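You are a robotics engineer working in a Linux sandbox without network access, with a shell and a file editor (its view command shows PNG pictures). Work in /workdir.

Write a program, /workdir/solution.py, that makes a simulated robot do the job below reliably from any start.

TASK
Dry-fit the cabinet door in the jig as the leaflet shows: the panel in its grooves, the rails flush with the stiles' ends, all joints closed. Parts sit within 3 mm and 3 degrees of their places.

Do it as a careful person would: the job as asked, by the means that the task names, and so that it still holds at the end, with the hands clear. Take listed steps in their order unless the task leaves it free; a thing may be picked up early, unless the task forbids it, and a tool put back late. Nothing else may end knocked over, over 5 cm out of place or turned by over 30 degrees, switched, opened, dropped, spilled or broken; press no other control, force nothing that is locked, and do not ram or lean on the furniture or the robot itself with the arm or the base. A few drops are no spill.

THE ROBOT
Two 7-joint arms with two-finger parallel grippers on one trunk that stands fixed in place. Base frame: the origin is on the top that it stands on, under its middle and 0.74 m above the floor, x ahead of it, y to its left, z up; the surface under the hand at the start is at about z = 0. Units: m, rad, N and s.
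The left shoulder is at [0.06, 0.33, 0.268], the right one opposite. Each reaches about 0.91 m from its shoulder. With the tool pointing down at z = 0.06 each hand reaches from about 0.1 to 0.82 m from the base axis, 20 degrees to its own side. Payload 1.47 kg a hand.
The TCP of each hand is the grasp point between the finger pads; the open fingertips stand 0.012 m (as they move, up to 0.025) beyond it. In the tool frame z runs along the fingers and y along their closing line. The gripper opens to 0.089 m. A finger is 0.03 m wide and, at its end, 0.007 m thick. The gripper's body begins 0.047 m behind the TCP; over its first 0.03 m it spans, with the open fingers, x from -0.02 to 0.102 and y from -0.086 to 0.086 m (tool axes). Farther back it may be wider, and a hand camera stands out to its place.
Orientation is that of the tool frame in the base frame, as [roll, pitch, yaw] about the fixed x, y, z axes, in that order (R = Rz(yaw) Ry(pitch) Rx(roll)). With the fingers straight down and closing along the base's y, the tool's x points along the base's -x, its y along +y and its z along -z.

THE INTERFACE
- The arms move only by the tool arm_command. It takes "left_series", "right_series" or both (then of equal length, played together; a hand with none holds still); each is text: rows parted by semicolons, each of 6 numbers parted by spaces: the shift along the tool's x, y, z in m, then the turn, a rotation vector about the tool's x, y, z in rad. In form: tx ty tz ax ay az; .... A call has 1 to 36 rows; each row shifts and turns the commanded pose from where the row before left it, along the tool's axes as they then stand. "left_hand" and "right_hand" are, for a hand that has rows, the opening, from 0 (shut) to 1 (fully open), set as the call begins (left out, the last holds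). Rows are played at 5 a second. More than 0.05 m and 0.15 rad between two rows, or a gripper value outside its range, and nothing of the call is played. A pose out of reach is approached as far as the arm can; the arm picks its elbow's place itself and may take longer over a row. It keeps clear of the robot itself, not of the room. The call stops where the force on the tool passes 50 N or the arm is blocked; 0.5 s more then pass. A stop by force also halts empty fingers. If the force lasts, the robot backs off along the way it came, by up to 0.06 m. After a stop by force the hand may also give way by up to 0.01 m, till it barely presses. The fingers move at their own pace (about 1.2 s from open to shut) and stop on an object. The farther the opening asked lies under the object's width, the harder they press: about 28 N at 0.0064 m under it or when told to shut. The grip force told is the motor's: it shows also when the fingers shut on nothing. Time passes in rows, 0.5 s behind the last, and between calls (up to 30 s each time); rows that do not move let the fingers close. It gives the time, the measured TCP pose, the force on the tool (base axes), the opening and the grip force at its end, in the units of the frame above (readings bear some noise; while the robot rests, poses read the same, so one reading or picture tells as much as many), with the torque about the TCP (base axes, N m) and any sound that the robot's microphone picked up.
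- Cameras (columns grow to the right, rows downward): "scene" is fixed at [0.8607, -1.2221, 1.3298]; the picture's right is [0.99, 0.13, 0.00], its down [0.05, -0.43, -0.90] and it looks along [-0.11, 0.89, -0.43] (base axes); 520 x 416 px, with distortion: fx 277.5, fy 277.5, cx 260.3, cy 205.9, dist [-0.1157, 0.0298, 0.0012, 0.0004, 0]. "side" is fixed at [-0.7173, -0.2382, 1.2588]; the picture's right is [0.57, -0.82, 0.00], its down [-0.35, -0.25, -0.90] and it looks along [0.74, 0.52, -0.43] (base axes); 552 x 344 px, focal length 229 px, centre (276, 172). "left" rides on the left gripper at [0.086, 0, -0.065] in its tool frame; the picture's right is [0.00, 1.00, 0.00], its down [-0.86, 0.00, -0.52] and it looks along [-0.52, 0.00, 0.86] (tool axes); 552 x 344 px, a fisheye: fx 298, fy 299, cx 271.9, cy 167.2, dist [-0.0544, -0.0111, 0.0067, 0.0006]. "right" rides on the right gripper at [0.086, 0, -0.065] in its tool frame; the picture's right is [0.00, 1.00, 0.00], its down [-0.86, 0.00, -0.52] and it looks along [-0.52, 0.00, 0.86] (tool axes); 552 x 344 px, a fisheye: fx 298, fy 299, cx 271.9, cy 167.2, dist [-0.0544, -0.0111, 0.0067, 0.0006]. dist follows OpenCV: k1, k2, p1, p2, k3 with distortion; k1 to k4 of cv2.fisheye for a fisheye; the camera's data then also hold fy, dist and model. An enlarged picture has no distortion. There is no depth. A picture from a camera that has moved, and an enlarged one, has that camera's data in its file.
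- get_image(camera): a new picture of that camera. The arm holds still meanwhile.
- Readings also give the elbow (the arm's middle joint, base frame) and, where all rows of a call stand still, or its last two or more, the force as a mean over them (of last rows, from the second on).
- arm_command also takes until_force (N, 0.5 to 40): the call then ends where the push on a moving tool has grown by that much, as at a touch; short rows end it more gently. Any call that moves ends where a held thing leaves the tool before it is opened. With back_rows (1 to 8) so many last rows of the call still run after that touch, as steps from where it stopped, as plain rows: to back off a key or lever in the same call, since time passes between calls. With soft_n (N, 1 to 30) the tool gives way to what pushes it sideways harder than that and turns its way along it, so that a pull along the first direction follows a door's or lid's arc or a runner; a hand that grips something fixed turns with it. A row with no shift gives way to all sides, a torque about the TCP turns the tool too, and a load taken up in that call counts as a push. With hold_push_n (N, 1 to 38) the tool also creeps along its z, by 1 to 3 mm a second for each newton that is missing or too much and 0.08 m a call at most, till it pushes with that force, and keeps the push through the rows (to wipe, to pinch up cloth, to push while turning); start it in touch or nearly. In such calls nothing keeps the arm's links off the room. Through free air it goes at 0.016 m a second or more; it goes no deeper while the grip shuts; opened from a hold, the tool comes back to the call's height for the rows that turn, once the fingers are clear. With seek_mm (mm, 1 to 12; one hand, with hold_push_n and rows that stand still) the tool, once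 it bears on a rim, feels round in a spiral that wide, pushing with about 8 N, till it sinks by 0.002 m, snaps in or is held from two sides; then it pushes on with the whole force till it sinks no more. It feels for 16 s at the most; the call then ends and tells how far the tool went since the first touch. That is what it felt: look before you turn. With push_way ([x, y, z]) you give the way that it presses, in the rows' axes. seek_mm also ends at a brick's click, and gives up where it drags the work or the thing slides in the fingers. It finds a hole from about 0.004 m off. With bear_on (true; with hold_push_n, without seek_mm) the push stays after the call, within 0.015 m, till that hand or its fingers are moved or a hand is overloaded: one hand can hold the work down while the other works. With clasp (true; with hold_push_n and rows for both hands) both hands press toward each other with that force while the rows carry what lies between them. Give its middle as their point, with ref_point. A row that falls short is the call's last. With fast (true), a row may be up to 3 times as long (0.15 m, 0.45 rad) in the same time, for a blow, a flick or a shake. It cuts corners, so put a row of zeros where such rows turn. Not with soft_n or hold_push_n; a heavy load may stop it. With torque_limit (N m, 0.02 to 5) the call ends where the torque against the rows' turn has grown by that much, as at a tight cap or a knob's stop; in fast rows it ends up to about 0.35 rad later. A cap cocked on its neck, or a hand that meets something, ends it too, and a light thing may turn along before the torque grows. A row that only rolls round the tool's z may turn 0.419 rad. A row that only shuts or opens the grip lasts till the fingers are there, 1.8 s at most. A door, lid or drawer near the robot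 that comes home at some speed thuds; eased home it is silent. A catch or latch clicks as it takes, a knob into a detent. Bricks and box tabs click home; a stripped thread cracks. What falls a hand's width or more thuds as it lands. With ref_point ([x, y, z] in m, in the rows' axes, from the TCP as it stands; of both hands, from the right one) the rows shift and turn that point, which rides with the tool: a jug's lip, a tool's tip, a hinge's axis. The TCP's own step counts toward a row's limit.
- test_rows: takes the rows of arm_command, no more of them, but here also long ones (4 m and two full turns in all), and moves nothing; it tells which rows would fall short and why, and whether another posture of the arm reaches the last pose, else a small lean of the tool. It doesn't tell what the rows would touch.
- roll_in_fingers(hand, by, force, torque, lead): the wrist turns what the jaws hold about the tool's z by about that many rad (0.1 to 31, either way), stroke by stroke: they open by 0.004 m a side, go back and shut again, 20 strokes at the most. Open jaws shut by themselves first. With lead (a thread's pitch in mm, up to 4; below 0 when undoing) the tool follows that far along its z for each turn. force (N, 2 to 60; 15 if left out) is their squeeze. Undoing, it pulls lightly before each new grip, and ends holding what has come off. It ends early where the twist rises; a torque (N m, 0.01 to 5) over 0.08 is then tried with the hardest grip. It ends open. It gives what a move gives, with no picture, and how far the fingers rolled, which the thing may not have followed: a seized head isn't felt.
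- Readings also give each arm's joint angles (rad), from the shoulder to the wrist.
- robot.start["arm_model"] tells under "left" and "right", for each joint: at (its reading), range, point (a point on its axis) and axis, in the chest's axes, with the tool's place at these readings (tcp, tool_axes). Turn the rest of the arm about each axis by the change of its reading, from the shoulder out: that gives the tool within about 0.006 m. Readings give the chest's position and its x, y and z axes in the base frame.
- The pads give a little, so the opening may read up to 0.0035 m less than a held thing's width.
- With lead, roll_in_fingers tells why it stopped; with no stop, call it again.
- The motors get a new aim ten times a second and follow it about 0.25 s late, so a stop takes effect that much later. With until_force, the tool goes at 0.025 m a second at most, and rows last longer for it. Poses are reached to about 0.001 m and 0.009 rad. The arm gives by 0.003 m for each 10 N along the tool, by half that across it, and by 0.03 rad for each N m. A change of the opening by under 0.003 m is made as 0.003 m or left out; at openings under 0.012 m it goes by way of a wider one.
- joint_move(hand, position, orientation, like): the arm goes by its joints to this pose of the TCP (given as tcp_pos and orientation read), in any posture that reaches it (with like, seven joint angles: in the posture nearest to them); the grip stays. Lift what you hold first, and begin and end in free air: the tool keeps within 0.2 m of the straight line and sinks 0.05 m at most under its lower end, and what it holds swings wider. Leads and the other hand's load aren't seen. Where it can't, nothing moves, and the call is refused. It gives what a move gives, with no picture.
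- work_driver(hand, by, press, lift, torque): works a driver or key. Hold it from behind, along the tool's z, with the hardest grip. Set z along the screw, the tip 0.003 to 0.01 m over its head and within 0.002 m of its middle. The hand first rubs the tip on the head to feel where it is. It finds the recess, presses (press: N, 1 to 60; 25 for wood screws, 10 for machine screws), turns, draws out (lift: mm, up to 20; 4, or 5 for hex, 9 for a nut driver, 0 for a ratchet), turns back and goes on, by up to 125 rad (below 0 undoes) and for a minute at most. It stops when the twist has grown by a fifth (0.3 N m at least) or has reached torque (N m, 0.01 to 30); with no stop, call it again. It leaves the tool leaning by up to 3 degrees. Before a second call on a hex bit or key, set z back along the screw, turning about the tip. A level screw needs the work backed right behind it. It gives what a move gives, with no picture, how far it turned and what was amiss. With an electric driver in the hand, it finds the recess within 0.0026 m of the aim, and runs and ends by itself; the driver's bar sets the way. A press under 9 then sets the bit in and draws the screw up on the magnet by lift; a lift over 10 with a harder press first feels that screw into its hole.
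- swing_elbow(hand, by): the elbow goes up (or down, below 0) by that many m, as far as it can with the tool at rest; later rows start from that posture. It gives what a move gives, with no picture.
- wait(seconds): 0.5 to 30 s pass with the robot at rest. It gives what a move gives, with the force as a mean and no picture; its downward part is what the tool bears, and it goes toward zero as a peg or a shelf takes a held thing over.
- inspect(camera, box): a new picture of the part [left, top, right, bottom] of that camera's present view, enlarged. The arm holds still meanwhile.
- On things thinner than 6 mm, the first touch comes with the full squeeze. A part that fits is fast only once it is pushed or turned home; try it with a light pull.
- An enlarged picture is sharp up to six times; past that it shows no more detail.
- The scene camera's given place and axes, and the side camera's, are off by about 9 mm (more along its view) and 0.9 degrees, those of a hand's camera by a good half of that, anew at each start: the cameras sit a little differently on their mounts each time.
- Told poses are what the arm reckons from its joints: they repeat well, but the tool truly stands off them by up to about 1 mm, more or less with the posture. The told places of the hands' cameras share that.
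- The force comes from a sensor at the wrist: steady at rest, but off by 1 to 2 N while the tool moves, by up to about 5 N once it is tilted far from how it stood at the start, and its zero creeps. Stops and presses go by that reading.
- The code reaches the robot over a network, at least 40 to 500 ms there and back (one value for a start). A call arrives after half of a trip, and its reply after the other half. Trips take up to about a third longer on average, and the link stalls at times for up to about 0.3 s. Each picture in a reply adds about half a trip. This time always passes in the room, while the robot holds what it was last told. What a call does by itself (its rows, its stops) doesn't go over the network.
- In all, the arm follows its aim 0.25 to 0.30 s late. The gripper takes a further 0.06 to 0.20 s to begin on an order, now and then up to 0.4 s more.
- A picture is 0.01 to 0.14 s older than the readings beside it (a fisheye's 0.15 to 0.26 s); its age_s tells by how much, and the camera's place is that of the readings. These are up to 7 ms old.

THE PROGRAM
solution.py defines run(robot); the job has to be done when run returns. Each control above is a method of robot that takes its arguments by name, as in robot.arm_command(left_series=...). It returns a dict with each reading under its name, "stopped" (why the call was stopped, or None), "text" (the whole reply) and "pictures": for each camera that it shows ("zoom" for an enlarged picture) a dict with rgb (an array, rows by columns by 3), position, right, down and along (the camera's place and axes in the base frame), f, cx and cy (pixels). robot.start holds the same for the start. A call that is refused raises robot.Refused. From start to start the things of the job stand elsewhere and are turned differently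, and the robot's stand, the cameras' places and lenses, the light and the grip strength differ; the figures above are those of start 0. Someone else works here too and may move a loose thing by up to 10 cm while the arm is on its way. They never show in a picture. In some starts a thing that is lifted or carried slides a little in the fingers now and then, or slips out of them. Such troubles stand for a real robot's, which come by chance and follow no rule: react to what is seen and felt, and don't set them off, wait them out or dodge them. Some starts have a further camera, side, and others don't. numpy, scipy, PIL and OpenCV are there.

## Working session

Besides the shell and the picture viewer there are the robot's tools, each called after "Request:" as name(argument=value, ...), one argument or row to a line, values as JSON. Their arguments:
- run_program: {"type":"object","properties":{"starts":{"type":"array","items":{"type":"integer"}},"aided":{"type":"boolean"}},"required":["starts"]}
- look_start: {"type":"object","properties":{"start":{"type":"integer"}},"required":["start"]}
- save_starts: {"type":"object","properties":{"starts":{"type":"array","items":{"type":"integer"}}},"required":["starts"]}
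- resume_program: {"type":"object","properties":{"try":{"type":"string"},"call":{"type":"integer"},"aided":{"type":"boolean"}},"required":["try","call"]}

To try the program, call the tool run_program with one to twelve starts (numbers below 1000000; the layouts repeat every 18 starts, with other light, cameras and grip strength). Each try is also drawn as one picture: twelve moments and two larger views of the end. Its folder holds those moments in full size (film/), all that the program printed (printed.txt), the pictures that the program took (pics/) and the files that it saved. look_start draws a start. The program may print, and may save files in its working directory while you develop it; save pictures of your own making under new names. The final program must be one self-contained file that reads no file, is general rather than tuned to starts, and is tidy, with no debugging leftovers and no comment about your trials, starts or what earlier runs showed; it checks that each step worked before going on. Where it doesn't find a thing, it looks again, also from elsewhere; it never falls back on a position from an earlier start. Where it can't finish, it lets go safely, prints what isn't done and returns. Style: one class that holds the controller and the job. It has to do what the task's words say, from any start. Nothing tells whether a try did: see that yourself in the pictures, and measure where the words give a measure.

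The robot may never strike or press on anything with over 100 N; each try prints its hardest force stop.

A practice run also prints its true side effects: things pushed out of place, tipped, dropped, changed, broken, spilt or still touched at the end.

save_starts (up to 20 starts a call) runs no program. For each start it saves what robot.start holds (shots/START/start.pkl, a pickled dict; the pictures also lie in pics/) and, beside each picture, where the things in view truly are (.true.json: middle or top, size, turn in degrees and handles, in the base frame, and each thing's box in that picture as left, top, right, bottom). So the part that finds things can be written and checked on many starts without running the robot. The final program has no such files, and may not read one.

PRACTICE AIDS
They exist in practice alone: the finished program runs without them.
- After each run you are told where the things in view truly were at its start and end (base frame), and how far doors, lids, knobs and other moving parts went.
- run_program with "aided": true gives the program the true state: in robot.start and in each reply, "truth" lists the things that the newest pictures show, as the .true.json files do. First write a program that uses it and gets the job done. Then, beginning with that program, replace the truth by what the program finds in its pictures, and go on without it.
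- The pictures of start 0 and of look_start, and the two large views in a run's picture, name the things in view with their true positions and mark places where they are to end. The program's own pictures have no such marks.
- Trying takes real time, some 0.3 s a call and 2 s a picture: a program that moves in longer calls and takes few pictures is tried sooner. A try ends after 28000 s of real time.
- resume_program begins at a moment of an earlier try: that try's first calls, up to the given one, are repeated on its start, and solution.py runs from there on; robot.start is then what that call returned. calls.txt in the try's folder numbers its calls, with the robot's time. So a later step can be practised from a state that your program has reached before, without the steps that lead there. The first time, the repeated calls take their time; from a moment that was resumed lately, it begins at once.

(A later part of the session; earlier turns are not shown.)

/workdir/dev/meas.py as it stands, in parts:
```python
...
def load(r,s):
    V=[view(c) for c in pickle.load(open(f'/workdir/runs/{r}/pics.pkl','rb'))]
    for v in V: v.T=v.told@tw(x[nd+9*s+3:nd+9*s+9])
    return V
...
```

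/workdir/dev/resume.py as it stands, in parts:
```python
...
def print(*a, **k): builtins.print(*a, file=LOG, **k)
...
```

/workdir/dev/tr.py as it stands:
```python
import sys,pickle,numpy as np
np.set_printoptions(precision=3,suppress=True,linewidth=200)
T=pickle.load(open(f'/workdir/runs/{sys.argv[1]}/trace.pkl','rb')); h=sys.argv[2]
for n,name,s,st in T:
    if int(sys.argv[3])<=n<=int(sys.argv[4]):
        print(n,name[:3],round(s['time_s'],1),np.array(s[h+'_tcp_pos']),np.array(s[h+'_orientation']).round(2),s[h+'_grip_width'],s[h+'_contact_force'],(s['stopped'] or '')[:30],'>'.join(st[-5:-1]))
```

```bash
cd /workdir && dev/py dev/tr.py 049_start333 left 388 398; cat > /tmp/a.py <<'E'
import pickle,numpy as np
np.set_printoptions(precision=3,suppress=True,linewidth=200)
for run,ks in (('049_start333',(40,41,53,57,61,65,68,78,81,119)),('049_start339',(41,43,47))):
  P=pickle.load(open(f'/workdir/runs/{run}/pics.pkl','rb'))
  for k in ks:
    c=P[k]; print(run,k,c['call'],c['hand'],c['snap']['wall'][:2,3],[(d['kind'],d['pose'][:3,3],round(float(d.get('quality',0)),2)) for d in c['snap']['loose'] if d['kind']=='rail'])
E
dev/py /tmp/a.py; ls -la runs/049_start333/ runs/049_start333/film
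```

```text
388 arm 927.6 [0.55  0.357 0.229] [ 2.53 -0.81  2.92] 0.0187 [-0.5, -1.5, 0.7]  shifted>set_in>travel>follow
389 swi 928.9 [0.55  0.356 0.23 ] [ 2.53 -0.81  2.92] 0.0187 [0.1, -1.9, 0.9]  shifted>set_in>travel>follow
390 arm 930.3 [0.551 0.342 0.227] [ 2.37 -0.87  3.  ] 0.0187 [0.4, -1.9, 1.3]  shifted>set_in>travel>follow
391 swi 931.6 [0.551 0.342 0.226] [ 2.37 -0.88  3.  ] 0.0187 [0.2, -2.1, 1.0]  shifted>set_in>travel>follow
392 arm 933.0 [0.551 0.327 0.223] [ 2.22 -0.93  3.07] 0.0187 [0.3, -2.2, 1.1]  shifted>set_in>travel>follow
393 swi 934.3 [0.552 0.328 0.223] [ 2.22 -0.93  3.08] 0.0187 [0.2, -2.2, 1.2]  shifted>set_in>travel>follow
394 arm 935.8 [0.552 0.312 0.221] [ 2.14 -0.99  3.1 ] 0.0187 [0.3, -2.4, 1.4]  shifted>set_in>travel>follow
395 swi 937.0 [0.552 0.312 0.221] [ 2.14 -0.99  3.1 ] 0.0187 [0.2, -2.4, 1.5]  shifted>set_in>travel>follow
396 arm 938.7 [0.555 0.282 0.221] [ 2.61 -1.18  2.57] 0.0 [0.1, -2.1, 1.9] stopped in row 5 (left hand):  shifted>set_in>travel>follow
397 arm 941.1 [0.555 0.281 0.221] [ 2.61 -1.18  2.57] 0.0884 [0.3, -2.4, 1.6]  run>assemble>clear_hands>grip
398 arm 946.6 [0.594 0.406 0.259] [-2.84  0.11  0.77] 0.0884 [0.4, -0.5, 0.7]  clear_hands>park>travel>follow
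049_start333 40 374 left [-0.001  0.519] [('rail', array([0.357, 0.276, 0.015]), 0.74), ('rail', array([0.532, 0.495, 0.047]), 0.86)]
049_start333 41 405 left [-0.001  0.519] [('rail', array([0.357, 0.276, 0.015]), 0.74)]
049_start333 53 489 left [-0.001  0.519] [('rail', array([0.357, 0.275, 0.015]), 0.75)]
049_start333 57 526 left [-0.001  0.519] [('rail', array([0.357, 0.275, 0.015]), 0.75)]
049_start333 61 557 left [-0.001  0.519] [('rail', array([0.357, 0.275, 0.015]), 0.75)]
049_start333 65 656 left [-0.001  0.519] [('rail', array([0.357, 0.275, 0.014]), 0.71), ('rail', array([0.356, 0.274, 0.021]), 0.57)]
049_start333 68 692 left [-0.001  0.519] [('rail', array([0.357, 0.275, 0.014]), 0.71)]
049_start333 78 874 left [-0.001  0.519] [('rail', array([0.357, 0.275, 0.014]), 0.72), ('rail', array([0.356, 0.275, 0.025]), 0.59)]
049_start333 81 914 left [-0.001  0.519] [('rail', array([0.357, 0.275, 0.014]), 0.72)]
049_start333 119 1215 left [-0.001  0.519] [('rail', array([0.357, 0.275, 0.015]), 0.77)]
049_start339 41 351 left [0.003 0.525] [('rail', array([0.467, 0.431, 0.043]), 0.79), ('rail', array([0.627, 0.394, 0.047]), 0.86)]
049_start339 43 368 left [0.003 0.525] [('rail', array([0.467, 0.431, 0.043]), 0.79)]
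049_start339 47 408 left [0.003 0.525] [('rail', array([0.467, 0.431, 0.043]), 0.79)]
runs/049_start333/:
total 294108
drwxr-xr-x   4 agent agent      4096 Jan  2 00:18 .
drwxr-xr-x 215 agent agent     12288 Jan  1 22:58 ..
-rw-r--r--   1 agent agent     65267 Jan  1  1970 calls.txt
-rw-r--r--   1 agent agent      4571 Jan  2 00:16 end.pkl
drwxr-xr-x   2 agent agent      4096 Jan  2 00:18 film
-rw-r--r--   1 agent agent   1543909 Jan  1  1970 film.png
-rw-r--r--   1 agent agent      9610 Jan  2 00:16 log.txt
drwxr-xr-x   2 agent agent     24576 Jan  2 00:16 pics
-rw-r--r--   1 agent agent 296762577 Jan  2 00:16 pics.pkl
-rw-r--r--   1 agent agent       511 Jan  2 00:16 printed.txt
-rw-r--r--   1 agent agent    127580 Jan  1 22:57 solution.py
-rw-r--r--   1 agent agent   2581936 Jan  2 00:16 trace.pkl

runs/049_start333/film:
total 2932
drwxr-xr-x 2 agent agent   4096 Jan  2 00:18 .
drwxr-xr-x 4 agent agent   4096 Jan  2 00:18 ..
-rw-r--r-- 1 agent agent 266473 Jan  1  1970 00_0s.png
-rw-r--r-- 1 agent agent 244030 Jan  1  1970 01_123s.png
-rw-r--r-- 1 agent agent 243072 Jan  1  1970 02_264s.png
-rw-r--r-- 1 agent agent 249184 Jan  1  1970 03_667s.png
-rw-r--r-- 1 agent agent 246618 Jan  1  1970 04_1021s.png
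-rw-r--r-- 1 agent agent 247142 Jan  1  1970 05_1565s.png
-rw-r--r-- 1 agent agent 248023 Jan  1  1970 06_2139s.png
-rw-r--r-- 1 agent agent 242315 Jan  1  1970 07_3077s.png
-rw-r--r-- 1 agent agent 247219 Jan  1  1970 08_3595s.png
-rw-r--r-- 1 agent agent 241413 Jan  1  1970 09_4437s.png
-rw-r--r-- 1 agent agent 229241 Jan  1  1970 10_5183s.png
-rw-r--r-- 1 agent agent 265836 Jan  1  1970 11_6247s.png
```

View /workdir/runs/049_start333/film.png

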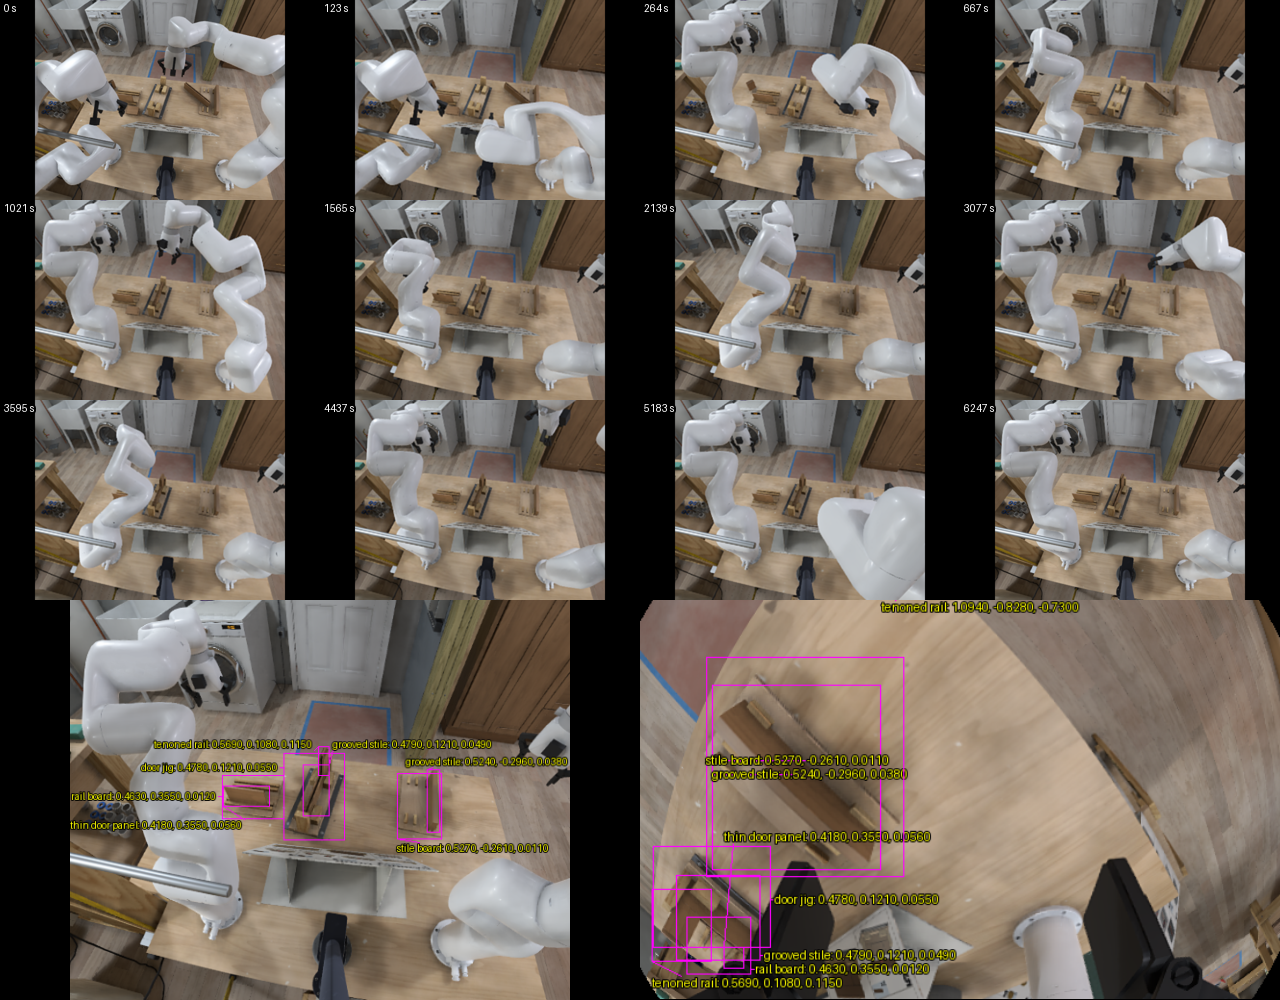

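```bash
cd /workdir && grep -n "left the tool" runs/049_start333/calls.txt | head -2 | cut -c1-400; sed -n 394,397p runs/049_start333/calls.txt | cut -c1-300; cat > dev/t_slips.py <<'E'
import pickle,glob,os,numpy as np
from scipy.spatial.transform import Rotation as R
np.set_printoptions(precision=2,suppress=True,linewidth=200)
for d in sorted(glob.glob('/workdir/runs/0[2-9]*')):
    if not os.path.exists(d+'/trace.pkl'): continue
    try: T=pickle.load(open(d+'/trace.pkl','rb'))
    except Exception: continue
    for i,t in enumerate(T):
        s=t[2]
        if s.get('stopped') and 'left the tool' in s['stopped']:
            h='left' if 'left hand' in s['stopped'] else 'right'
            z=R.from_euler('xyz',s[h+'_orientation']).as_matrix()[:,2]
            print(os.path.basename(d),t[0],h[0],np.array(s[h+'_tcp_pos']),'tilt',int(np.degrees(np.arccos(-z[2]))),'w',T[i-1][2][h+'_grip_width'],t[3][-3:-1] if len(t)>3 else '')
E
dev/py dev/t_slips.py
```

```text
394 935.8 s arm_command
395 937.0 s swing_elbow
396 938.7 s arm_command
397 941.1 s arm_command
027_start7 50 r [0.41 0.09 0.01] tilt 5 w 0.0884 ['rise', 'feel']
031_start13 253 r [ 0.51 -0.06  0.23] tilt 0 w 0.0188 ['rise', 'feel']
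031_start15 424 l [0.49 0.29 0.2 ] tilt 67 w 0.0568 ['travel', 'follow']
031_start16 254 l [ 0.41 -0.13  0.1 ] tilt 14 w 0.0187 ['rise', 'feel']
031_start9 632 r [ 0.52 -0.3   0.1 ] tilt 0 w 0.0189 ['rise', 'feel']
031_start9 687 r [ 0.51 -0.07  0.24] tilt 36 w 0.0189 ['travel', 'follow']
031_start9 743 l [ 0.5  -0.01  0.21] tilt 16 w 0.0573 ['travel', 'follow']
032_start12 380 l [0.6  0.53 0.13] tilt 0 w 0.0569 ['rise', 'feel']
032_start12 647 l [0.46 0.2  0.25] tilt 87 w 0.0059 ['travel', 'follow']
032_start2 536 l [0.47 0.28 0.23] tilt 61 w 0.0568 ['travel', 'follow']
032_start2 668 l [0.3  0.46 0.21] tilt 33 w 0.0 ['travel', 'follow']
032_start2 954 l [0.48 0.22 0.25] tilt 52 w 0.006 ['travel', 'follow']
032_start3 250 r [ 0.52 -0.26  0.12] tilt 0 w 0.0188 ['rise', 'feel']
032_start3 833 l [0.56 0.18 0.03] tilt 4 w 0.0724 ['<genexpr>', 'drag']
032_start5 625 l [0.6  0.25 0.23] tilt 48 w 0.0188 ['travel', 'follow']
033_start100 270 r [0.36 0.28 0.16] tilt 15 w 0.0189 ['rise', 'feel']
033_start102 255 r [ 0.52 -0.25  0.13] tilt 0 w 0.0187 ['rise', 'feel']
033_start107 412 r [0.44 0.29 0.19] tilt 15 w 0.0061 ['rise', 'feel']
033_start107 607 r [ 0.48 -0.32  0.16] tilt 0 w 0.0187 ['rise', 'feel']
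033_start110 579 l [0.45 0.39 0.18] tilt 14 w 0.0571 ['rise', 'feel']
033_start110 886 l [0.41 0.43 0.15] tilt 15 w 0.0059 ['rise', 'feel']
033_start110 1022 l [0.48 0.17 0.26] tilt 45 w 0.0059 ['travel', 'follow']
033_start110 1478 r [0.53 0.09 0.19] tilt 0 w 0.0059 ['rise', 'feel']
036_start141421 121 l [0.57 0.07 0.02] tilt 5 w 0.0788 ['rise', 'feel']
039_start200 607 l [0.41 0.43 0.22] tilt 15 w 0.006 ['rise', 'feel']
039_start200 1023 r [0.36 0.23 0.02] tilt 5 w 0.0793 ['rise', 'feel']
039_start200 1176 l [0.56 0.16 0.03] tilt 25 w 0.0772 ['rise', 'feel']
039_start201 336 l [0.58 0.19 0.24] tilt 4 w 0.0189 ['dropping', 'follow']
039_start201 656 l [0.49 0.22 0.23] tilt 40 w 0.0568 ['dropping', 'follow']
039_start201 873 l [0.43 0.44 0.17] tilt 0 w 0.006 ['rise', 'feel']
039_start205 702 l [0.46 0.39 0.15] tilt 0 w 0.006 ['rise', 'feel']
039_start205 904 r [0.42 0.08 0.02] tilt 5 w 0.0756 ['clear_hands', 'grip']
039_start207 397 l [0.53 0.49 0.17] tilt 15 w 0.0187 ['rise', 'feel']
039_start207 638 r [0.35 0.27 0.06] tilt 18 w 0.0572 ['lift', 'feel']
040_start201 258 r [ 0.52 -0.25  0.14] tilt 0 w 0.0189 ['rise', 'feel']
040_start202 518 l [0.45 0.39 0.14] tilt 14 w 0.0059 ['rise', 'feel']
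040_start204 952 r [0.46 0.26 0.03] tilt 5 w 0.0816 ['rise', 'feel']
040_start204 1030 l [0.54 0.13 0.03] tilt 25 w 0.0704 ['rise', 'feel']
040_start204 1361 l [0.45 0.34 0.03] tilt 5 w 0.076 ['rise', 'feel']
040_start206 527 l [0.62 0.24 0.02] tilt 6 w 0.0784 ['rescue', 'drag']
040_start207 623 l [0.43 0.36 0.25] tilt 21 w 0.0056 ['dropping', 'follow']
040_start207 1444 l [0.3  0.52 0.03] tilt 5 w 0.0821 ['rise', 'feel']
040_start208 421 l [0.52 0.37 0.24] tilt 31 w 0.0188 ['dropping', 'follow']
040_start209 423 l [ 0.49 -0.12  0.2 ] tilt 44 w 0.0568 ['dropping', 'follow']
040_start209 760 r [0.44 0.03 0.03] tilt 5 w 0.0776 ['rise', 'feel']
040_start212 299 r [ 0.52 -0.37  0.13] tilt 1 w 0.0188 ['rise', 'feel']
041_start201 954 l [0.53 0.56 0.03] tilt 5 w 0.0763 ['rise', 'feel']
041_start201 1332 l [0.59 0.11 0.03] tilt 26 w 0.0816 ['rise', 'feel']
041_start201 1686 l [0.49 0.42 0.04] tilt 5 w 0.0763 ['rise', 'feel']
041_start202 1176 l [0.55 0.4  0.03] tilt 5 w 0.0766 ['rise', 'feel']
041_start202 1272 r [0.47 0.25 0.03] tilt 26 w 0.0707 ['rescue', 'drag']
041_start202 1358 r [0.42 0.26 0.03] tilt 25 w 0.0711 ['rescue', 'drag']
041_start202 1434 r [0.44 0.26 0.02] tilt 5 w 0.0823 ['rise', 'feel']
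041_start202 1518 r [0.46 0.26 0.02] tilt 6 w 0.0823 ['rise', 'feel']
041_start202 1602 l [0.48 0.24 0.03] tilt 25 w 0.0812 ['rise', 'feel']
041_start202 1734 l [0.54 0.24 0.03] tilt 25 w 0.0815 ['rise', 'feel']
041_start202 1834 l [0.64 0.09 0.02] tilt 5 w 0.0819 ['rise', 'feel']
041_start202 1964 l [0.58 0.07 0.17] tilt 14 w 0.0059 ['rise', 'feel']
041_start202 2344 l [0.48 0.39 0.04] tilt 5 w 0.0763 ['rise', 'feel']
041_start203 1070 r [0.27 0.39 0.03] tilt 25 w 0.0706 ['rise', 'feel']
041_start203 1309 l [0.4  0.2  0.03] tilt 26 w 0.0819 ['rise', 'feel']
041_start203 1510 r [0.42 0.15 0.03] tilt 5 w 0.0815 ['rise', 'feel']
041_start203 1992 l [0.45 0.35 0.03] tilt 6 w 0.0764 ['rise', 'feel']
041_start207 995 l [0.59 0.36 0.03] tilt 5 w 0.0763 ['rise', 'feel']
041_start207 1098 l [0.42 0.27 0.03] tilt 25 w 0.0812 ['rise', 'feel']
041_start207 1686 l [0.48 0.38 0.03] tilt 5 w 0.0772 ['rise', 'feel']
041_start207 1741 l [0.45 0.36 0.03] tilt 5 w 0.0763 ['rise', 'feel']
041_start214 735 l [0.62 0.52 0.02] tilt 25 w 0.0753 ['rescue', 'drag']
041_start214 1122 l [0.58 0.14 0.03] tilt 25 w 0.0716 ['rise', 'feel']
041_start214 1455 l [0.5  0.37 0.03] tilt 5 w 0.0716 ['rise', 'feel']
041_start214 1529 l [0.5  0.37 0.03] tilt 5 w 0.0767 ['rise', 'feel']
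041_start214 1715 l [0.5  0.37 0.03] tilt 5 w 0.0772 ['rise', 'feel']
041_start215 314 l [0.53 0.27 0.24] tilt 19 w 0.0189 ['dropping', 'follow']
041_start215 712 r [0.4  0.12 0.03] tilt 5 w 0.0819 ['rise', 'feel']
041_start216 288 r [ 0.58 -0.25  0.11] tilt 0 w 0.0187 ['lift', 'feel']
041_start216 560 r [ 0.66 -0.28  0.2 ] tilt 17 w 0.0575 ['dropping', 'follow']
041_start216 691 l [0.59 0.44 0.14] tilt 0 w 0.0187 ['rise', 'feel']
041_start216 2318 l [0.48 0.39 0.03] tilt 5 w 0.0788 ['rise', 'feel']
041_start218 946 r [0.41 0.23 0.03] tilt 26 w 0.0809 ['rescue', 'drag']
041_start218 1020 r [0.44 0.22 0.02] tilt 5 w 0.082 ['rescue', 'drag']
041_start219 291 r [ 0.52 -0.26  0.19] tilt 0 w 0.0187 ['rise', 'feel']
041_start219 597 l [0.33 0.4  0.17] tilt 0 w 0.0568 ['rise', 'feel']
041_start219 1003 l [0.48 0.25 0.03] tilt 25 w 0.0757 ['rescue', 'drag']
041_start219 1070 l [0.6  0.1  0.03] tilt 25 w 0.0821 ['rise', 'feel']
041_start219 1409 l [0.49 0.42 0.04] tilt 5 w 0.0695 ['rise', 'feel']
041_start219 1504 l [0.49 0.42 0.05] tilt 5 w 0.0728 ['rise', 'feel']
043_start223 478 r [ 0.52 -0.22  0.23] tilt 63 w 0.0189 ['dropping', 'follow']
043_start223 682 l [0.46 0.39 0.23] tilt 0 w 0.0059 ['rise', 'feel']
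043_start224 830 l [0.61 0.08 0.02] tilt 5 w 0.0781 ['rise', 'feel']
043_start225 479 r [ 0.49 -0.08  0.23] tilt 42 w 0.0567 ['dropping', 'follow']
043_start225 758 r [ 0.52 -0.29  0.11] tilt 0 w 0.0189 ['rise', 'feel']
043_start226 774 l [0.64 0.14 0.03] tilt 25 w 0.0871 ['rise', 'feel']
043_start227 969 r [0.42 0.05 0.02] tilt 25 w 0.0699 ['clear_hands', 'grip']
043_start227 1196 r [0.42 0.05 0.03] tilt 25 w 0.0712 ['clear_hands', 'grip']
043_start230 908 l [0.55 0.12 0.03] tilt 25 w 0.0725 ['rise', 'feel']
043_start231 795 r [0.49 0.13 0.14] tilt 15 w 0.0061 ['rise', 'feel']
045_start314 465 r [ 0.55 -0.37  0.19] tilt 0 w 0.0189 ['rise', 'feel']
045_start314 781 l [0.43 0.39 0.16] tilt 0 w 0.0059 ['rise', 'feel']
045_start314 1850 r [0.56 0.16 0.02] tilt 5 w 0.0775 ['rise', 'feel']
045_start315 296 l [0.49 0.38 0.24] tilt 47 w 0.0187 ['travel', 'follow']
045_start315 399 r [0.35 0.25 0.16] tilt 10 w 0.0569 ['rise', 'feel']
045_start315 720 l [0.51 0.36 0.07] tilt 29 w 0.0569 ['lift', 'feel']
045_start319 428 r [0.36 0.36 0.18] tilt 30 w 0.0189 ['rise', 'feel']
045_start321 641 r [ 0.52 -0.13  0.24] tilt 33 w 0.0189 ['travel', 'follow']
047_start325 459 l [0.51 0.29 0.24] tilt 25 w 0.0187 ['travel', 'follow']
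047_start325 694 l [0.58 0.36 0.2 ] tilt 7 w 0.0187 ['travel', 'follow']
047_start325 778 l [0.57 0.36 0.14] tilt 0 w 0.0187 ['rise', 'feel']
047_start325 1061 r [ 0.52 -0.03  0.26] tilt 42 w 0.0187 ['travel', 'follow']
047_start326 490 r [0.52 0.18 0.23] tilt 45 w 0.0192 ['travel', 'follow']
047_start327 1097 l [0.4  0.22 0.24] tilt 71 w 0.0569 ['travel', 'follow']
047_start327 1180 r [0.37 0.12 0.06] tilt 14 w 0.0572 ['lift', 'feel']
047_start327 1640 r [ 0.5  -0.32  0.12] tilt 0 w 0.0187 ['rise', 'feel']
047_start328 593 l [0.61 0.52 0.1 ] tilt 0 w 0.0568 ['rise', 'feel']
047_start328 818 l [0.46 0.28 0.26] tilt 66 w 0.0 ['travel', 'follow']
047_start328 1102 l [0.61 0.28 0.03] tilt 25 w 0.0816 ['rise', 'feel']
047_start328 1238 l [0.62 0.12 0.02] tilt 5 w 0.0816 ['rise', 'feel']
047_start329 457 l [0.61 0.44 0.26] tilt 9 w 0.0188 ['travel', 'follow']
047_start331 318 l [0.6  0.24 0.13] tilt 0 w 0.0188 ['rise', 'feel']
047_start331 778 l [0.47 0.24 0.27] tilt 44 w 0.006 ['travel', 'follow']
047_start331 1027 r [0.53 0.07 0.02] tilt 5 w 0.0788 ['clear_hands', 'grip']
047_start331 1155 l [0.52 0.03 0.26] tilt 20 w 0.006 ['travel', 'follow']
047_start331 1503 l [0.53 0.06 0.03] tilt 5 w 0.0656 ['rise', 'feel']
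049_start332 334 r [ 0.54 -0.35  0.1 ] tilt 0 w 0.0189 ['rise', 'feel']
049_start332 441 l [0.63 0.25 0.15] tilt 0 w 0.0189 ['rise', 'feel']
049_start333 396 l [0.56 0.28 0.22] tilt 70 w 0.0187 ['travel', 'follow']
049_start335 347 r [ 0.51 -0.26  0.13] tilt 0 w 0.0192 ['rise', 'feel']
049_start335 487 l [ 0.51 -0.09  0.21] tilt 24 w 0.0567 ['travel', 'follow']
049_start335 632 r [ 0.58 -0.16  0.22] tilt 48 w 0.0567 ['travel', 'follow']
049_start336 414 l [0.51 0.15 0.28] tilt 57 w 0.006 ['travel', 'follow']
049_start336 720 l [0.51 0.14 0.02] tilt 5 w 0.0804 ['rescue', 'drag']
049_start336 793 l [0.54 0.11 0.03] tilt 5 w 0.0696 ['rise', 'feel']
049_start339 382 l [0.63 0.4  0.22] tilt 0 w 0.0189 ['put_down', 'feel']
```

```bash
cd /workdir && sed -n 95,407p src/20_arm.py
```

```text
    def body(self, hand, postures):
        """The balls' middles [posture, link, ball, 3] and radii [link, ball]. The last link is the hand with its load."""
        arm, links = self.arms[hand], self.links(hand, postures)
        grip = np.array(self.HAND) / 1000
        if arm.load:
            middles = moved(arm.load.in_hand, arm.load.shape.filling)
            grip = np.r_[grip, np.c_[middles, np.full(len(middles), 0.02)]]
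        balls = np.array([np.resize(some, (max(map(len, arm.balls)), 4)) for some in [*arm.balls, grip]])
        return moved(np.concatenate([links[:, 1:], links[:, 6:] @ arm.tool], 1), balls[..., :3]), balls[..., 3]

    @staticmethod
    def box(low, high, pose=np.eye(4), rounding=0.0):
        low, high = np.array(low), np.array(high)
        return Record(into=inverse(pose @ frame((low + high) / 2)), half=(high - low) / 2, rounding=rounding)

    @staticmethod
    def distance(box, points):
        out = np.abs(points @ box.into[:3, :3].T + box.into[:3, 3]) - box.half
        deepest = np.maximum(np.maximum(out[..., 0], out[..., 1]), out[..., 2])
        return length(np.maximum(out, 0)) + np.minimum(deepest, 0) - box.rounding

    def gaps(self, hand, postures, low=False, other=None):
        """Room between each link and each obstacle: [posture, pair].

        Gaps count for more near the shoulder, where a link strays less from its plan, but the elbow
        gives the leaflet a wide berth. Unless low, the hand has to stay above the work. other is the
        other arm's posture, by default its present one.
        """
        peer, foot = self.OTHER[hand], self.arms[hand].foot
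        middles, radii = self.body(hand, postures)
        centres = middles.mean(2)
        sizes = (length(middles[0] - centres[0, :, None]) + radii).max(1)
        peer_middles, peer_radii = self.body(peer, self.joints(peer) if other is None else other)

        def to_peer(points):
            apart = cdist(points.reshape(-1, 3), peer_middles.reshape(-1, 3)) - peer_radii.ravel()
            return apart.min(1).reshape(points.shape[:-1])

        boxes = [self.box(foot, foot + [0, 0, 0.3], rounding=0.1), *self.work_space(), *self.fixtures()]
        gaps = []
        for distance in [*(partial(self.distance, box) for box in boxes), to_peer]:
            near = np.nonzero(distance(centres) - sizes < 0.06)
            gaps.append(np.full(centres.shape[:2], 0.06))
            gaps[-1][near] = (distance(middles[near]) - radii[near[1]]).min(1, initial=0.06)
        gaps = np.stack(gaps, 2)
        gaps[:, :4, 0] = 1
        to_shoulder = length(middles[:, 6, :, None] - middles[:, 0, None, :12]) - radii[6, :, None] - radii[0, :12]
        gaps[:, 6, 0] = np.minimum(gaps[:, 6, 0], to_shoulder.min((1, 2)) - 0.015)
        if low:
            gaps[:, 5:, 1:3] = gaps[:, 5:, -2:] = 1
        gaps[:, 1, -2] = 2 * gaps[:, 1, -2] - 0.06
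        gaps[:, 0] *= 5
        gaps[:, 1] *= 1.5
        return gaps.reshape(len(gaps), -1)

    def strain(self, hand, postures, gaps=None):
        """Terms that grow as a posture nears an obstacle, a joint stop or a singularity."""
        gaps = self.gaps(hand, postures) if gaps is None else gaps
        tight = np.maximum(1 - gaps / 0.06, 0) ** 2 + 3 * np.maximum(1 - gaps / 0.02, 0) ** 2
        over = np.maximum(np.maximum(self.LOW - postures, postures - self.HIGH) + 0.15, 0)
        stiff = np.maximum(0.06 - self.swivel(hand, postures)[2], 0)
        return np.c_[12 * tight, 8 * over, 60 * stiff]

    def allowed(self, hand, postures):
        """Which postures are in range, with the left elbow ahead of the rod and no shoulder beyond the leaflet's corner."""
        turns = np.linspace(self.joints(hand), postures, 7).reshape(-1, 7)
        shoulder = self.arms[hand].balls[0][:1]
        room = self.distance(self.fixtures()[-1], moved(self.links(hand, turns)[:, 0], shoulder[:, :3])) - shoulder[0, 3]
        return (np.all((postures > self.LOW) & (postures < self.HIGH), 1) & ((postures[:, 1] > 0.25) | (hand == 'right'))
                & (room.reshape(7, -1).min(0) > min(0.003, room[0, 0] - 0.003)))

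    def postures_at(self, hand, tool):
        """Postures that hold the tool at a pose, with the elbow anywhere from one side over the top to the other."""
        arm = self.arms[hand]
        wrist = tool[:3, 3] - 0.25 * tool[:3, 2] - arm.foot - [0, 0, 0.268]
        if length(wrist) > 0.72:
            return np.zeros((0, 7))
        sense, bend = arm.screws[0, 1, 0], np.arccos((length(wrist) - 0.06) / 0.67)
        side, swivels = unit(np.cross([0, 0, 1], wrist)), np.linspace(-1.5, 1.5, 19)[:, None]
        out = np.cos(swivels) * np.cross(unit(wrist), side) + np.sin(swivels) * side
        upper = np.cos(bend + 0.25) * unit(wrist) + np.sin(bend + 0.25) * out
        forward = np.where((upper @ (wrist * [1, 1, 0]) > 0) | (hand == 'left'), 1, -1)[:, None]
        hinge = forward * unit(np.cross([0, 0, 1], upper))
        seeds = np.zeros((len(swivels), 7))
        seeds[:, 0] = sense * np.arctan2(-hinge[:, 0], hinge[:, 1])
        seeds[:, 1] = forward[:, 0] * np.arccos(upper[:, 2])
        seeds[:, 2] = arm.screws[2, 1, 0] * np.arctan2(hinge @ wrist, np.cross(hinge, upper) @ wrist)
        seeds[:, 3] = 2 * bend + 0.4
        pointing = tool[:3, 2] @ self.links(hand, seeds)[:, 3, :3, :3]
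        seeds[:, 4] = arm.screws[4, 1, 0] * np.arctan2(pointing[:, 1], pointing[:, 0])
        seeds[:, 5] = np.arccos(pointing[:, 2].clip(-1, 1))
        local = inverse(self.forward(hand, seeds)[0]) @ tool
        seeds[:, 6] = np.arctan2(local[:, 1, 0], local[:, 0, 0]) * arm.screws[6, 1, 0]
        postures, miss = self.reach(hand, seeds, tool, 8)
        postures[:, 6] = (postures[:, 6] + np.pi) % (2 * np.pi) - np.pi
        return postures[(miss < 5e-4) & self.allowed(hand, postures)]

    def posture_for(self, hand, *tools, **where):
        """The easiest posture at the first of these poses from which rows lead down through the rest, and its cost."""
        ways = self.postures_at(hand, tools[-1])[:, None]
        for tool in self.line(tools[::-1], 0.04):
            if len(ways):
                postures, miss = self.reach(hand, ways[:, 0], tool, 4)
                ways = np.concatenate([postures[:, None], ways], 1)[(miss < 0.002) & self.allowed(hand, postures)]
        if len(ways):
            ways = ways[self.gaps(hand, ways[:, 0], **where).min(1) > 0.012]
        if not len(ways):
            return None, np.inf
        postures = ways.reshape(-1, 7)
        gaps = self.gaps(hand, postures, low=len(tools) > 1, **where)
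        costs = np.where(gaps.min(1) > 0.018, length(self.strain(hand, postures, gaps)), np.inf)
        costs = min(len(tools), 2) * costs.reshape(len(ways), -1).max(1) + np.minimum(ways[:, -1, 2] ** 2, 2)
        return ways[costs.argmin(), 0] if costs.min() < np.inf else None, costs.min()

    # ------------------------------------------------------------------ planning

    @staticmethod
    def spaced(path, step):
        """The same path through joint space, with evenly spaced nodes."""
        path = np.asarray(path)
        run = np.r_[0, np.cumsum(length(np.diff(path, axis=0) * [1, 1.5, 1, 1, 0.6, 0.6, 0.4]))]
        marks = np.linspace(0, run[-1], int(run[-1] / step) + 2)
        return np.transpose([np.interp(marks, run, angles) for angles in path.T])

    def explore(self, hand, start, goal):
        """A free path between two postures: trees grow from both till they meet."""
        trees = []
        for root in (start, goal):
            nodes = [root]
            while self.gaps(hand, nodes[-1]).min() < 0.02 and len(nodes) < 25:
                tries = nodes[-1] + self.random.normal(0, 0.012, (60, 7))
                nodes.append(tries[length(self.strain(hand, tries)).argmin()])
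            trees.append(Record(nodes=nodes, parents=list(range(-1, len(nodes) - 1))))

        def grow(tree, aim, need):
            last = length((np.array(tree.nodes) - aim) * [1, 1.5, 0.8, 0.8, 0.3, 0.3, 0.1]).argmin()
            line = self.spaced([tree.nodes[last], aim], 0.05)[1:]
            for piece in np.array_split(line, (len(line) + 3) // 4):
                if self.gaps(hand, piece).min() < need:
                    return False
                tree.nodes.append(piece[-1])
                tree.parents.append(last)
                last = len(tree.nodes) - 1
            return True

        def branch(tree, node):
            return (branch(tree, tree.parents[node]) if tree.parents[node] >= 0 else []) + [tree.nodes[node]]

        for attempt in range(6000):
            need = max(0.015 - attempt * 4e-6, 0.003)
            one, other = trees[attempt % 2], trees[1 - attempt % 2]
            count = len(one.nodes)
            if attempt:
                near = one.nodes[self.random.integers(count)]
                aim = near + self.random.uniform(0, 0.5) * (other.nodes[0] - near) + self.random.normal(0, 0.6, 7)
                grow(one, np.clip(aim, self.LOW + 0.3, self.HIGH - 0.3), need)
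            if (len(one.nodes) > count or not attempt) and grow(other, one.nodes[-1], need):
                return np.array(branch(trees[0], -1) + branch(trees[1], -1)[::-1])
        raise RuntimeError(f'the {hand} arm has no free way')

    def ease(self, hand, path, rounds):
        """Pull a path short, away from obstacles, and into motions that rows and elbow swings can make.

        A load's own way counts most, and keeps over the bench.
        """
        load = self.arms[hand].load

        def terms(paths):
            steps = np.diff(paths, axis=1).reshape(-1, 7)
            middles = (paths[:, 1:] + paths[:, :-1]).reshape(-1, 7) / 2
            way, rise, _ = self.swivel(hand, middles)
            swing = way * (np.sum(way * steps, 1) * (1.5 + 25 * np.exp(-(rise / 0.03) ** 2)))[:, None]
            strain = self.strain(hand, middles) * np.sqrt(length(steps) ** 2 + 1e-4)[:, None]
            if load:
                places = (self.forward(hand, paths.reshape(-1, 7))[0] @ load.in_hand)[:, :3, 3].reshape(len(paths), -1, 3)
                brink = np.maximum(0.12 - self.inland(places[:, 1:].reshape(-1, 3)), 0)
                strain = np.c_[strain, 25 * np.diff(places, axis=1).reshape(-1, 3), 8 * brink]
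            return np.c_[steps * [1, 1.5, 1, 1, 0.6, 0.6, 0.4], swing, strain].reshape(len(paths), len(path) - 1, -1)

        for turn in range(rounds):
            path = self.spaced(path, 0.12) if turn % 5 == 0 else path
            count = len(path)
            if count < 3:
                break
            nudged = np.tile(path, (15, 1, 1))
            for k in range(14):
                nudged[k, k // 7::2, k % 7] += 1e-4
            values = terms(nudged)
            slopes = ((values[:14] - values[14]) / 1e-4).transpose(1, 0, 2)
            curve, pull = np.zeros((7 * count, 7 * count)), np.zeros(7 * count)
            for i, slope in enumerate(slopes):
                slope, span = np.roll(slope, 7 * (i % 2), 0), slice(7 * i, 7 * i + 14)
                curve[span, span] += slope @ slope.T
                pull[span] += slope @ values[14, i]
            tries = np.tile(path, (7, 1, 1))
            for trial, damping in zip(tries, (0.03, 0.2, 1, 5, 30, 300)):
                step = np.linalg.solve(curve[7:-7, 7:-7] + damping * np.eye(7 * count - 14), pull[7:-7])
                trial[1:-1] -= step.reshape(-1, 7) / max(1, np.abs(step).max() / 0.2)
            costs = (terms(tries) ** 2).sum((1, 2))
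            path = tries[costs.argmin()]
            if costs.min() > 0.997 * costs[-1]:
                break
        return self.spaced(path, 0.06)

    def plan(self, hand, goal):
        """A path to a posture: the straight one where that is well clear."""
        path = self.spaced([self.joints(hand), goal], 0.06)
        expected = self.predict(hand, path[0], self.forward(hand, path[1:])[0])
        if (expected is None or self.arms[hand].load or length(expected[-1] - goal) > 0.5
                or self.gaps(hand, expected).min() < 0.045):
            return self.ease(hand, self.explore(hand, path[0], goal), 80)
        return expected

    # ------------------------------------------------------------------ moving

    @staticmethod
    def line(poses, step=0.03):
        """Poses along straight lines between the given ones, a row apart; the first is left out."""
        out = []
        for a, b in zip(poses, poses[1:]):
            move = motion(inverse(a) @ b)
            count = int(max(length(move[:3]) / step, length(move[3:]) / (4 * step))) + 1
            out += [a @ frame(move[:3] * k / count, move[3:] * k / count) for k in range(1, count + 1)]
        return out

    def play(self, hand, poses, step=0.03, opening=None, **options):
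        """Take the tool from where it stands through the poses. Returns why it stopped early, or None."""
        poses = [self.tool(hand), *poses]
        poses = np.array(poses[:1] + self.line(poses, step))
        rows = motion(inverse(poses[:-1]) @ poses[1:])
        if opening is not None:
            options[hand + '_hand'] = float(np.clip(opening / 0.089, 0, 1))
        for first in range(0, len(rows), 36):
            options[hand + '_series'] = ';'.join(' '.join(f'{v:.6f}' for v in row) for row in rows[first:first + 36])
            self.state = self.robot.arm_command(**options)
            self.check_grips()
            if self.state['stopped']:
                return self.state['stopped']
        return None

    def swing(self, hand, aim):
        """Swing the elbow toward a posture, as far as it has room and its height tells the way."""
        now = self.joints(hand)
        way = self.swivel(hand, now[None])[0][0]
        arc = now + np.linspace(0, way @ (aim - now), 5)[:, None] * way
        arc = self.reach(hand, arc, self.forward(hand, now)[0][0], 3)[0]
        rises, room = np.diff(self.elbow_height(hand, arc)), self.gaps(hand, arc).min(1)
        rise = rises @ np.cumprod((rises * rises[0] > 0) & (room[1:] > min(0.006, room[0] - 5e-4)))
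        if abs(rise) > 0.002 and abs(rises[0]) > 0.012 * length(arc[1] - arc[0]):
            self.state = self.robot.swing_elbow(hand=hand, by=float(rise))

    def travel(self, hand, goal):
        self.follow(hand, self.plan(hand, goal))
        if length(goal - self.joints(hand)) > 0.08:
            self.swing(hand, goal)

    def rejoin(self, hand, path, rounds):
        """Bend the beginning of a path to where the arm truly is."""
        return np.vstack([self.ease(hand, np.vstack([self.joints(hand), path[:35]]), rounds), path[35:]])

    def follow(self, hand, path):
        """Go along a path of postures, in pieces short enough for the elbow to keep to it."""
        least, setbacks, came = 1, 0, [self.tool(hand)]
        for _ in range(200):
            tools, expected = self.forward(hand, path[:60])[0], path[:1]
            for tool in tools[1:]:
                expected = np.r_[expected, self.reach(hand, expected[-1:], tool, 3)[0]]
            room, steps = self.gaps(hand, expected).min(1), np.arange(len(tools))
            stray = length(self.body(hand, expected)[0] - self.body(hand, path[:60])[0])[:, 1].max(1) + 0.001 * steps
            safe = ((stray < 0.4 * room) | (steps <= least)) & (room > min(0.006, room[0] - 5e-4))
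            count = np.cumprod(safe).sum() - 1
            if count and not self.play(hand, tools[1:count + 1]):
                self.swing(hand, path[count])
                if count == len(path) - 1:
                    return
                came += list(tools[1:count + 1])
                least = least + 1 if length(self.joints(hand) - path[0]) < 0.1 else 1
                path = self.rejoin(hand, path[count + 1:], 4)
                continue
            got = length(expected[:count + 1] - self.joints(hand)).argmin()
            came += list(tools[1:got + 1])
            self.play(hand, came[:-8:-1], 0.015)
            came, setbacks = came[:-6] or came[:1], setbacks + (3 if count else 1)
            if setbacks > 4:
                break
            path = self.rejoin(hand, path[got:], 60)
        raise RuntimeError(f'the {hand} arm does not get through')

    def fixtures(self):
        """Boxes round what stands near the arms: the camera mast, the room and, last, the leaflet."""
        boxes = [self.box([0, 0, -0.15], [0, 0, 0.59], frame([0, 0, 0.15], [0, -0.274, 0]), 0.02),
                 self.box([-0.11, -0.04, 0.78], [-0.11, 0.04, 0.78], rounding=0.05)]
        if self.wall.pose is not None:
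            at = self.wall.pose
            rod = self.box([0, -0.371, 0.46], [0, 0, 0.46], at, 0.009)
            stud = self.box([-0.045, 0.003, 0], [0.08, 0.05, 2], at)
            lamp = self.box([-0.125, -0.037, 0.45], [0.125, 0.037, 0.73], at @ frame([-0.354, -0.203, 0], [0, 0, 2.065]))
            beyond = [([-0.05, 0.41, 0], [0.05, 2, 2]), ([0, 0.5, 0], [1, 2, 2]), ([-1, -2, 0], [-0.31, 2, 2])]
            boxes += [rod, stud, lamp] + [self.box(low, high, at) for low, high in beyond]
        if self.leaflet.pose is not None:
            return boxes + [self.sheet(self.leaflet.pose)]
        return boxes + [self.box([0.13, -0.25, 0], [0.33, 0.25, 0.265])]

    def sheet(self, pose):
        return self.box([-0.21, 0, 0], [0.21, 0.002, 0.297], pose @ self.SHEET, 0.009)

    def work_space(self):
        """Two boxes that a travelling hand stays out of: the loose parts' and the door's."""
        loose = self.box([0.2, -0.8, -0.1], [0.8, 0.9, 0.11])
        if self.jig.pose is None:
            return [loose, loose]
        return [loose, self.box([-0.125, -0.012, 0], [0.125, 0.012, self.door_height], self.jig.pose)]
```

```bash
cd /workdir && cat > dev/t_scatter.py <<'E'
import pickle,glob,os,numpy as np
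from scipy.spatial.transform import Rotation as R
np.set_printoptions(precision=2,suppress=True,linewidth=200)
for d in sorted(glob.glob('/workdir/runs/04[1-9]*')):
    if not os.path.exists(d+'/pics.pkl'): continue
    T=pickle.load(open(d+'/trace.pkl','rb'))
    ev=[(i,t) for i,t in enumerate(T) if t[2].get('stopped') and 'left the tool' in t[2]['stopped'] and T[i-1][2][('left' if 'left hand' in t[2]['stopped'] else 'right')+'_grip_width']<0.06]
    if not ev: continue
    P=pickle.load(open(d+'/pics.pkl','rb'))
    for i,t in ev:
        s=t[2]; h='left' if 'left hand' in s['stopped'] else 'right'; p=np.array(s[h+'_tcp_pos'])
        z=R.from_euler('xyz',s[h+'_orientation']).as_matrix()[:,2]
        before=[c for c in P if c['call']<t[0]][-1]; after=[c for c in P if c['call']>t[0]]
        if not after: continue
        known=[l['pose'][:3,3] for l in after[0]['snap']['loose']]; new=None
        for c in after[:60]:
            n=[l for l in c['snap']['loose'] if all(np.linalg.norm(l['pose'][:3,3]-k)>0.015 for k in known)]
            if n: new=n[0]; break
        print(os.path.basename(d),t[0],h[0],p,'tilt',int(np.degrees(np.arccos(-z[2]))),T[i-1][2][h+'_grip_width'],new and (new['kind'],new['pose'][:3,3]-p*[1,1,0],round(float(np.linalg.norm((new['pose'][:3,3]-p)[:2])),2)))
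E
dev/py dev/t_scatter.py
```

```text
041_start202 1964 l [0.58 0.07 0.17] tilt 14 0.0059 ('panel', array([0.05, 0.03, 0.01]), 0.06)
041_start215 314 l [0.53 0.27 0.24] tilt 19 0.0189 ('rail', array([-0.  ,  0.  ,  0.03]), 0.0)
041_start216 288 r [ 0.58 -0.25  0.11] tilt 0 0.0187 ('stile', array([-0.04, -0.  ,  0.04]), 0.04)
041_start216 560 r [ 0.66 -0.28  0.2 ] tilt 17 0.0575 ('stile', array([-0.35,  0.04,  0.02]), 0.35)
041_start216 691 l [0.59 0.44 0.14] tilt 0 0.0187 ('rail', array([0.01, 0.08, 0.01]), 0.08)
041_start219 291 r [ 0.52 -0.26  0.19] tilt 0 0.0187 ('stile', array([-0.  , -0.  ,  0.04]), 0.0)
041_start219 597 l [0.33 0.4  0.17] tilt 0 0.0568 ('rail', array([-0.05, -0.04,  0.01]), 0.07)
043_start223 478 r [ 0.52 -0.22  0.23] tilt 63 0.0189 ('rail', array([ 0.03, -0.01,  0.04]), 0.04)
043_start223 682 l [0.46 0.39 0.23] tilt 0 0.0059 ('panel', array([-0.  , -0.  ,  0.06]), 0.0)
043_start225 479 r [ 0.49 -0.08  0.23] tilt 42 0.0567 ('rail', array([-0.13, -0.1 ,  0.03]), 0.16)
043_start225 758 r [ 0.52 -0.29  0.11] tilt 0 0.0189 ('stile', array([-0.  ,  0.  ,  0.04]), 0.0)
043_start231 795 r [0.49 0.13 0.14] tilt 15 0.0061 ('panel', array([0.01, 0.02, 0.05]), 0.03)
045_start314 465 r [ 0.55 -0.37  0.19] tilt 0 0.0189 ('stile', array([0.01, 0.04, 0.02]), 0.05)
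045_start314 781 l [0.43 0.39 0.16] tilt 0 0.0059 ('panel', array([ 0.  , -0.  ,  0.06]), 0.0)
045_start315 296 l [0.49 0.38 0.24] tilt 47 0.0187 ('rail', array([0.  , 0.01, 0.03]), 0.01)
045_start315 399 r [0.35 0.25 0.16] tilt 10 0.0569 ('rail', array([0.01, 0.01, 0.02]), 0.02)
045_start315 720 l [0.51 0.36 0.07] tilt 29 0.0569 ('rail', array([-0.01,  0.03,  0.03]), 0.03)
045_start319 428 r [0.36 0.36 0.18] tilt 30 0.0189 ('rail', array([-0.02, -0.09,  0.03]), 0.09)
045_start321 641 r [ 0.52 -0.13  0.24] tilt 33 0.0189 ('stile', array([-0.01, -0.09,  0.01]), 0.09)
047_start325 459 l [0.51 0.29 0.24] tilt 25 0.0187 ('rail', array([0.06, 0.08, 0.03]), 0.1)
047_start325 694 l [0.58 0.36 0.2 ] tilt 7 0.0187 ('rail', array([0.01, 0.01, 0.03]), 0.02)
047_start325 778 l [0.57 0.36 0.14] tilt 0 0.0187 ('rail', array([0.01, 0.01, 0.02]), 0.01)
047_start325 1061 r [ 0.52 -0.03  0.26] tilt 42 0.0187 ('stile', array([-0.06,  0.04,  0.01]), 0.07)
047_start326 490 r [0.52 0.18 0.23] tilt 45 0.0192 ('rail', array([ 0.12, -0.03,  0.01]), 0.12)
047_start327 1097 l [0.4  0.22 0.24] tilt 71 0.0569 ('rail', array([-0.04, -0.08,  0.01]), 0.09)
047_start327 1180 r [0.37 0.12 0.06] tilt 14 0.0572 ('rail', array([-0.01,  0.02,  0.01]), 0.02)
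047_start327 1640 r [ 0.5  -0.32  0.12] tilt 0 0.0187 ('stile', array([ 0.  , -0.  ,  0.04]), 0.0)
047_start328 593 l [0.61 0.52 0.1 ] tilt 0 0.0568 ('rail', array([ 0.01, -0.01,  0.01]), 0.01)
047_start328 818 l [0.46 0.28 0.26] tilt 66 0.0 ('panel', array([-0.07,  0.03,  0.02]), 0.08)
047_start329 457 l [0.61 0.44 0.26] tilt 9 0.0188 None
047_start331 318 l [0.6  0.24 0.13] tilt 0 0.0188 ('rail', array([-0.05, -0.03,  0.01]), 0.05)
047_start331 778 l [0.47 0.24 0.27] tilt 44 0.006 ('panel', array([-0.11, -0.03,  0.  ]), 0.11)
047_start331 1155 l [0.52 0.03 0.26] tilt 20 0.006 ('panel', array([-0.01, -0.  ,  0.02]), 0.01)
049_start332 334 r [ 0.54 -0.35  0.1 ] tilt 0 0.0189 ('stile', array([-0.  ,  0.  ,  0.03]), 0.0)
049_start332 441 l [0.63 0.25 0.15] tilt 0 0.0189 ('rail', array([0.  , 0.  , 0.05]), 0.0)
049_start333 396 l [0.56 0.28 0.22] tilt 70 0.0187 None
049_start335 347 r [ 0.51 -0.26  0.13] tilt 0 0.0192 ('stile', array([ 0.  , -0.  ,  0.04]), 0.0)
049_start335 487 l [ 0.51 -0.09  0.21] tilt 24 0.0567 ('rail', array([ 0.1 , -0.04,  0.01]), 0.11)
049_start335 632 r [ 0.58 -0.16  0.22] tilt 48 0.0567 ('rail', array([-0.04,  0.07,  0.03]), 0.08)
049_start336 414 l [0.51 0.15 0.28] tilt 57 0.006 ('panel', array([-0.1 , -0.03,  0.01]), 0.11)
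049_start339 382 l [0.63 0.4  0.22] tilt 0 0.0189 None
```

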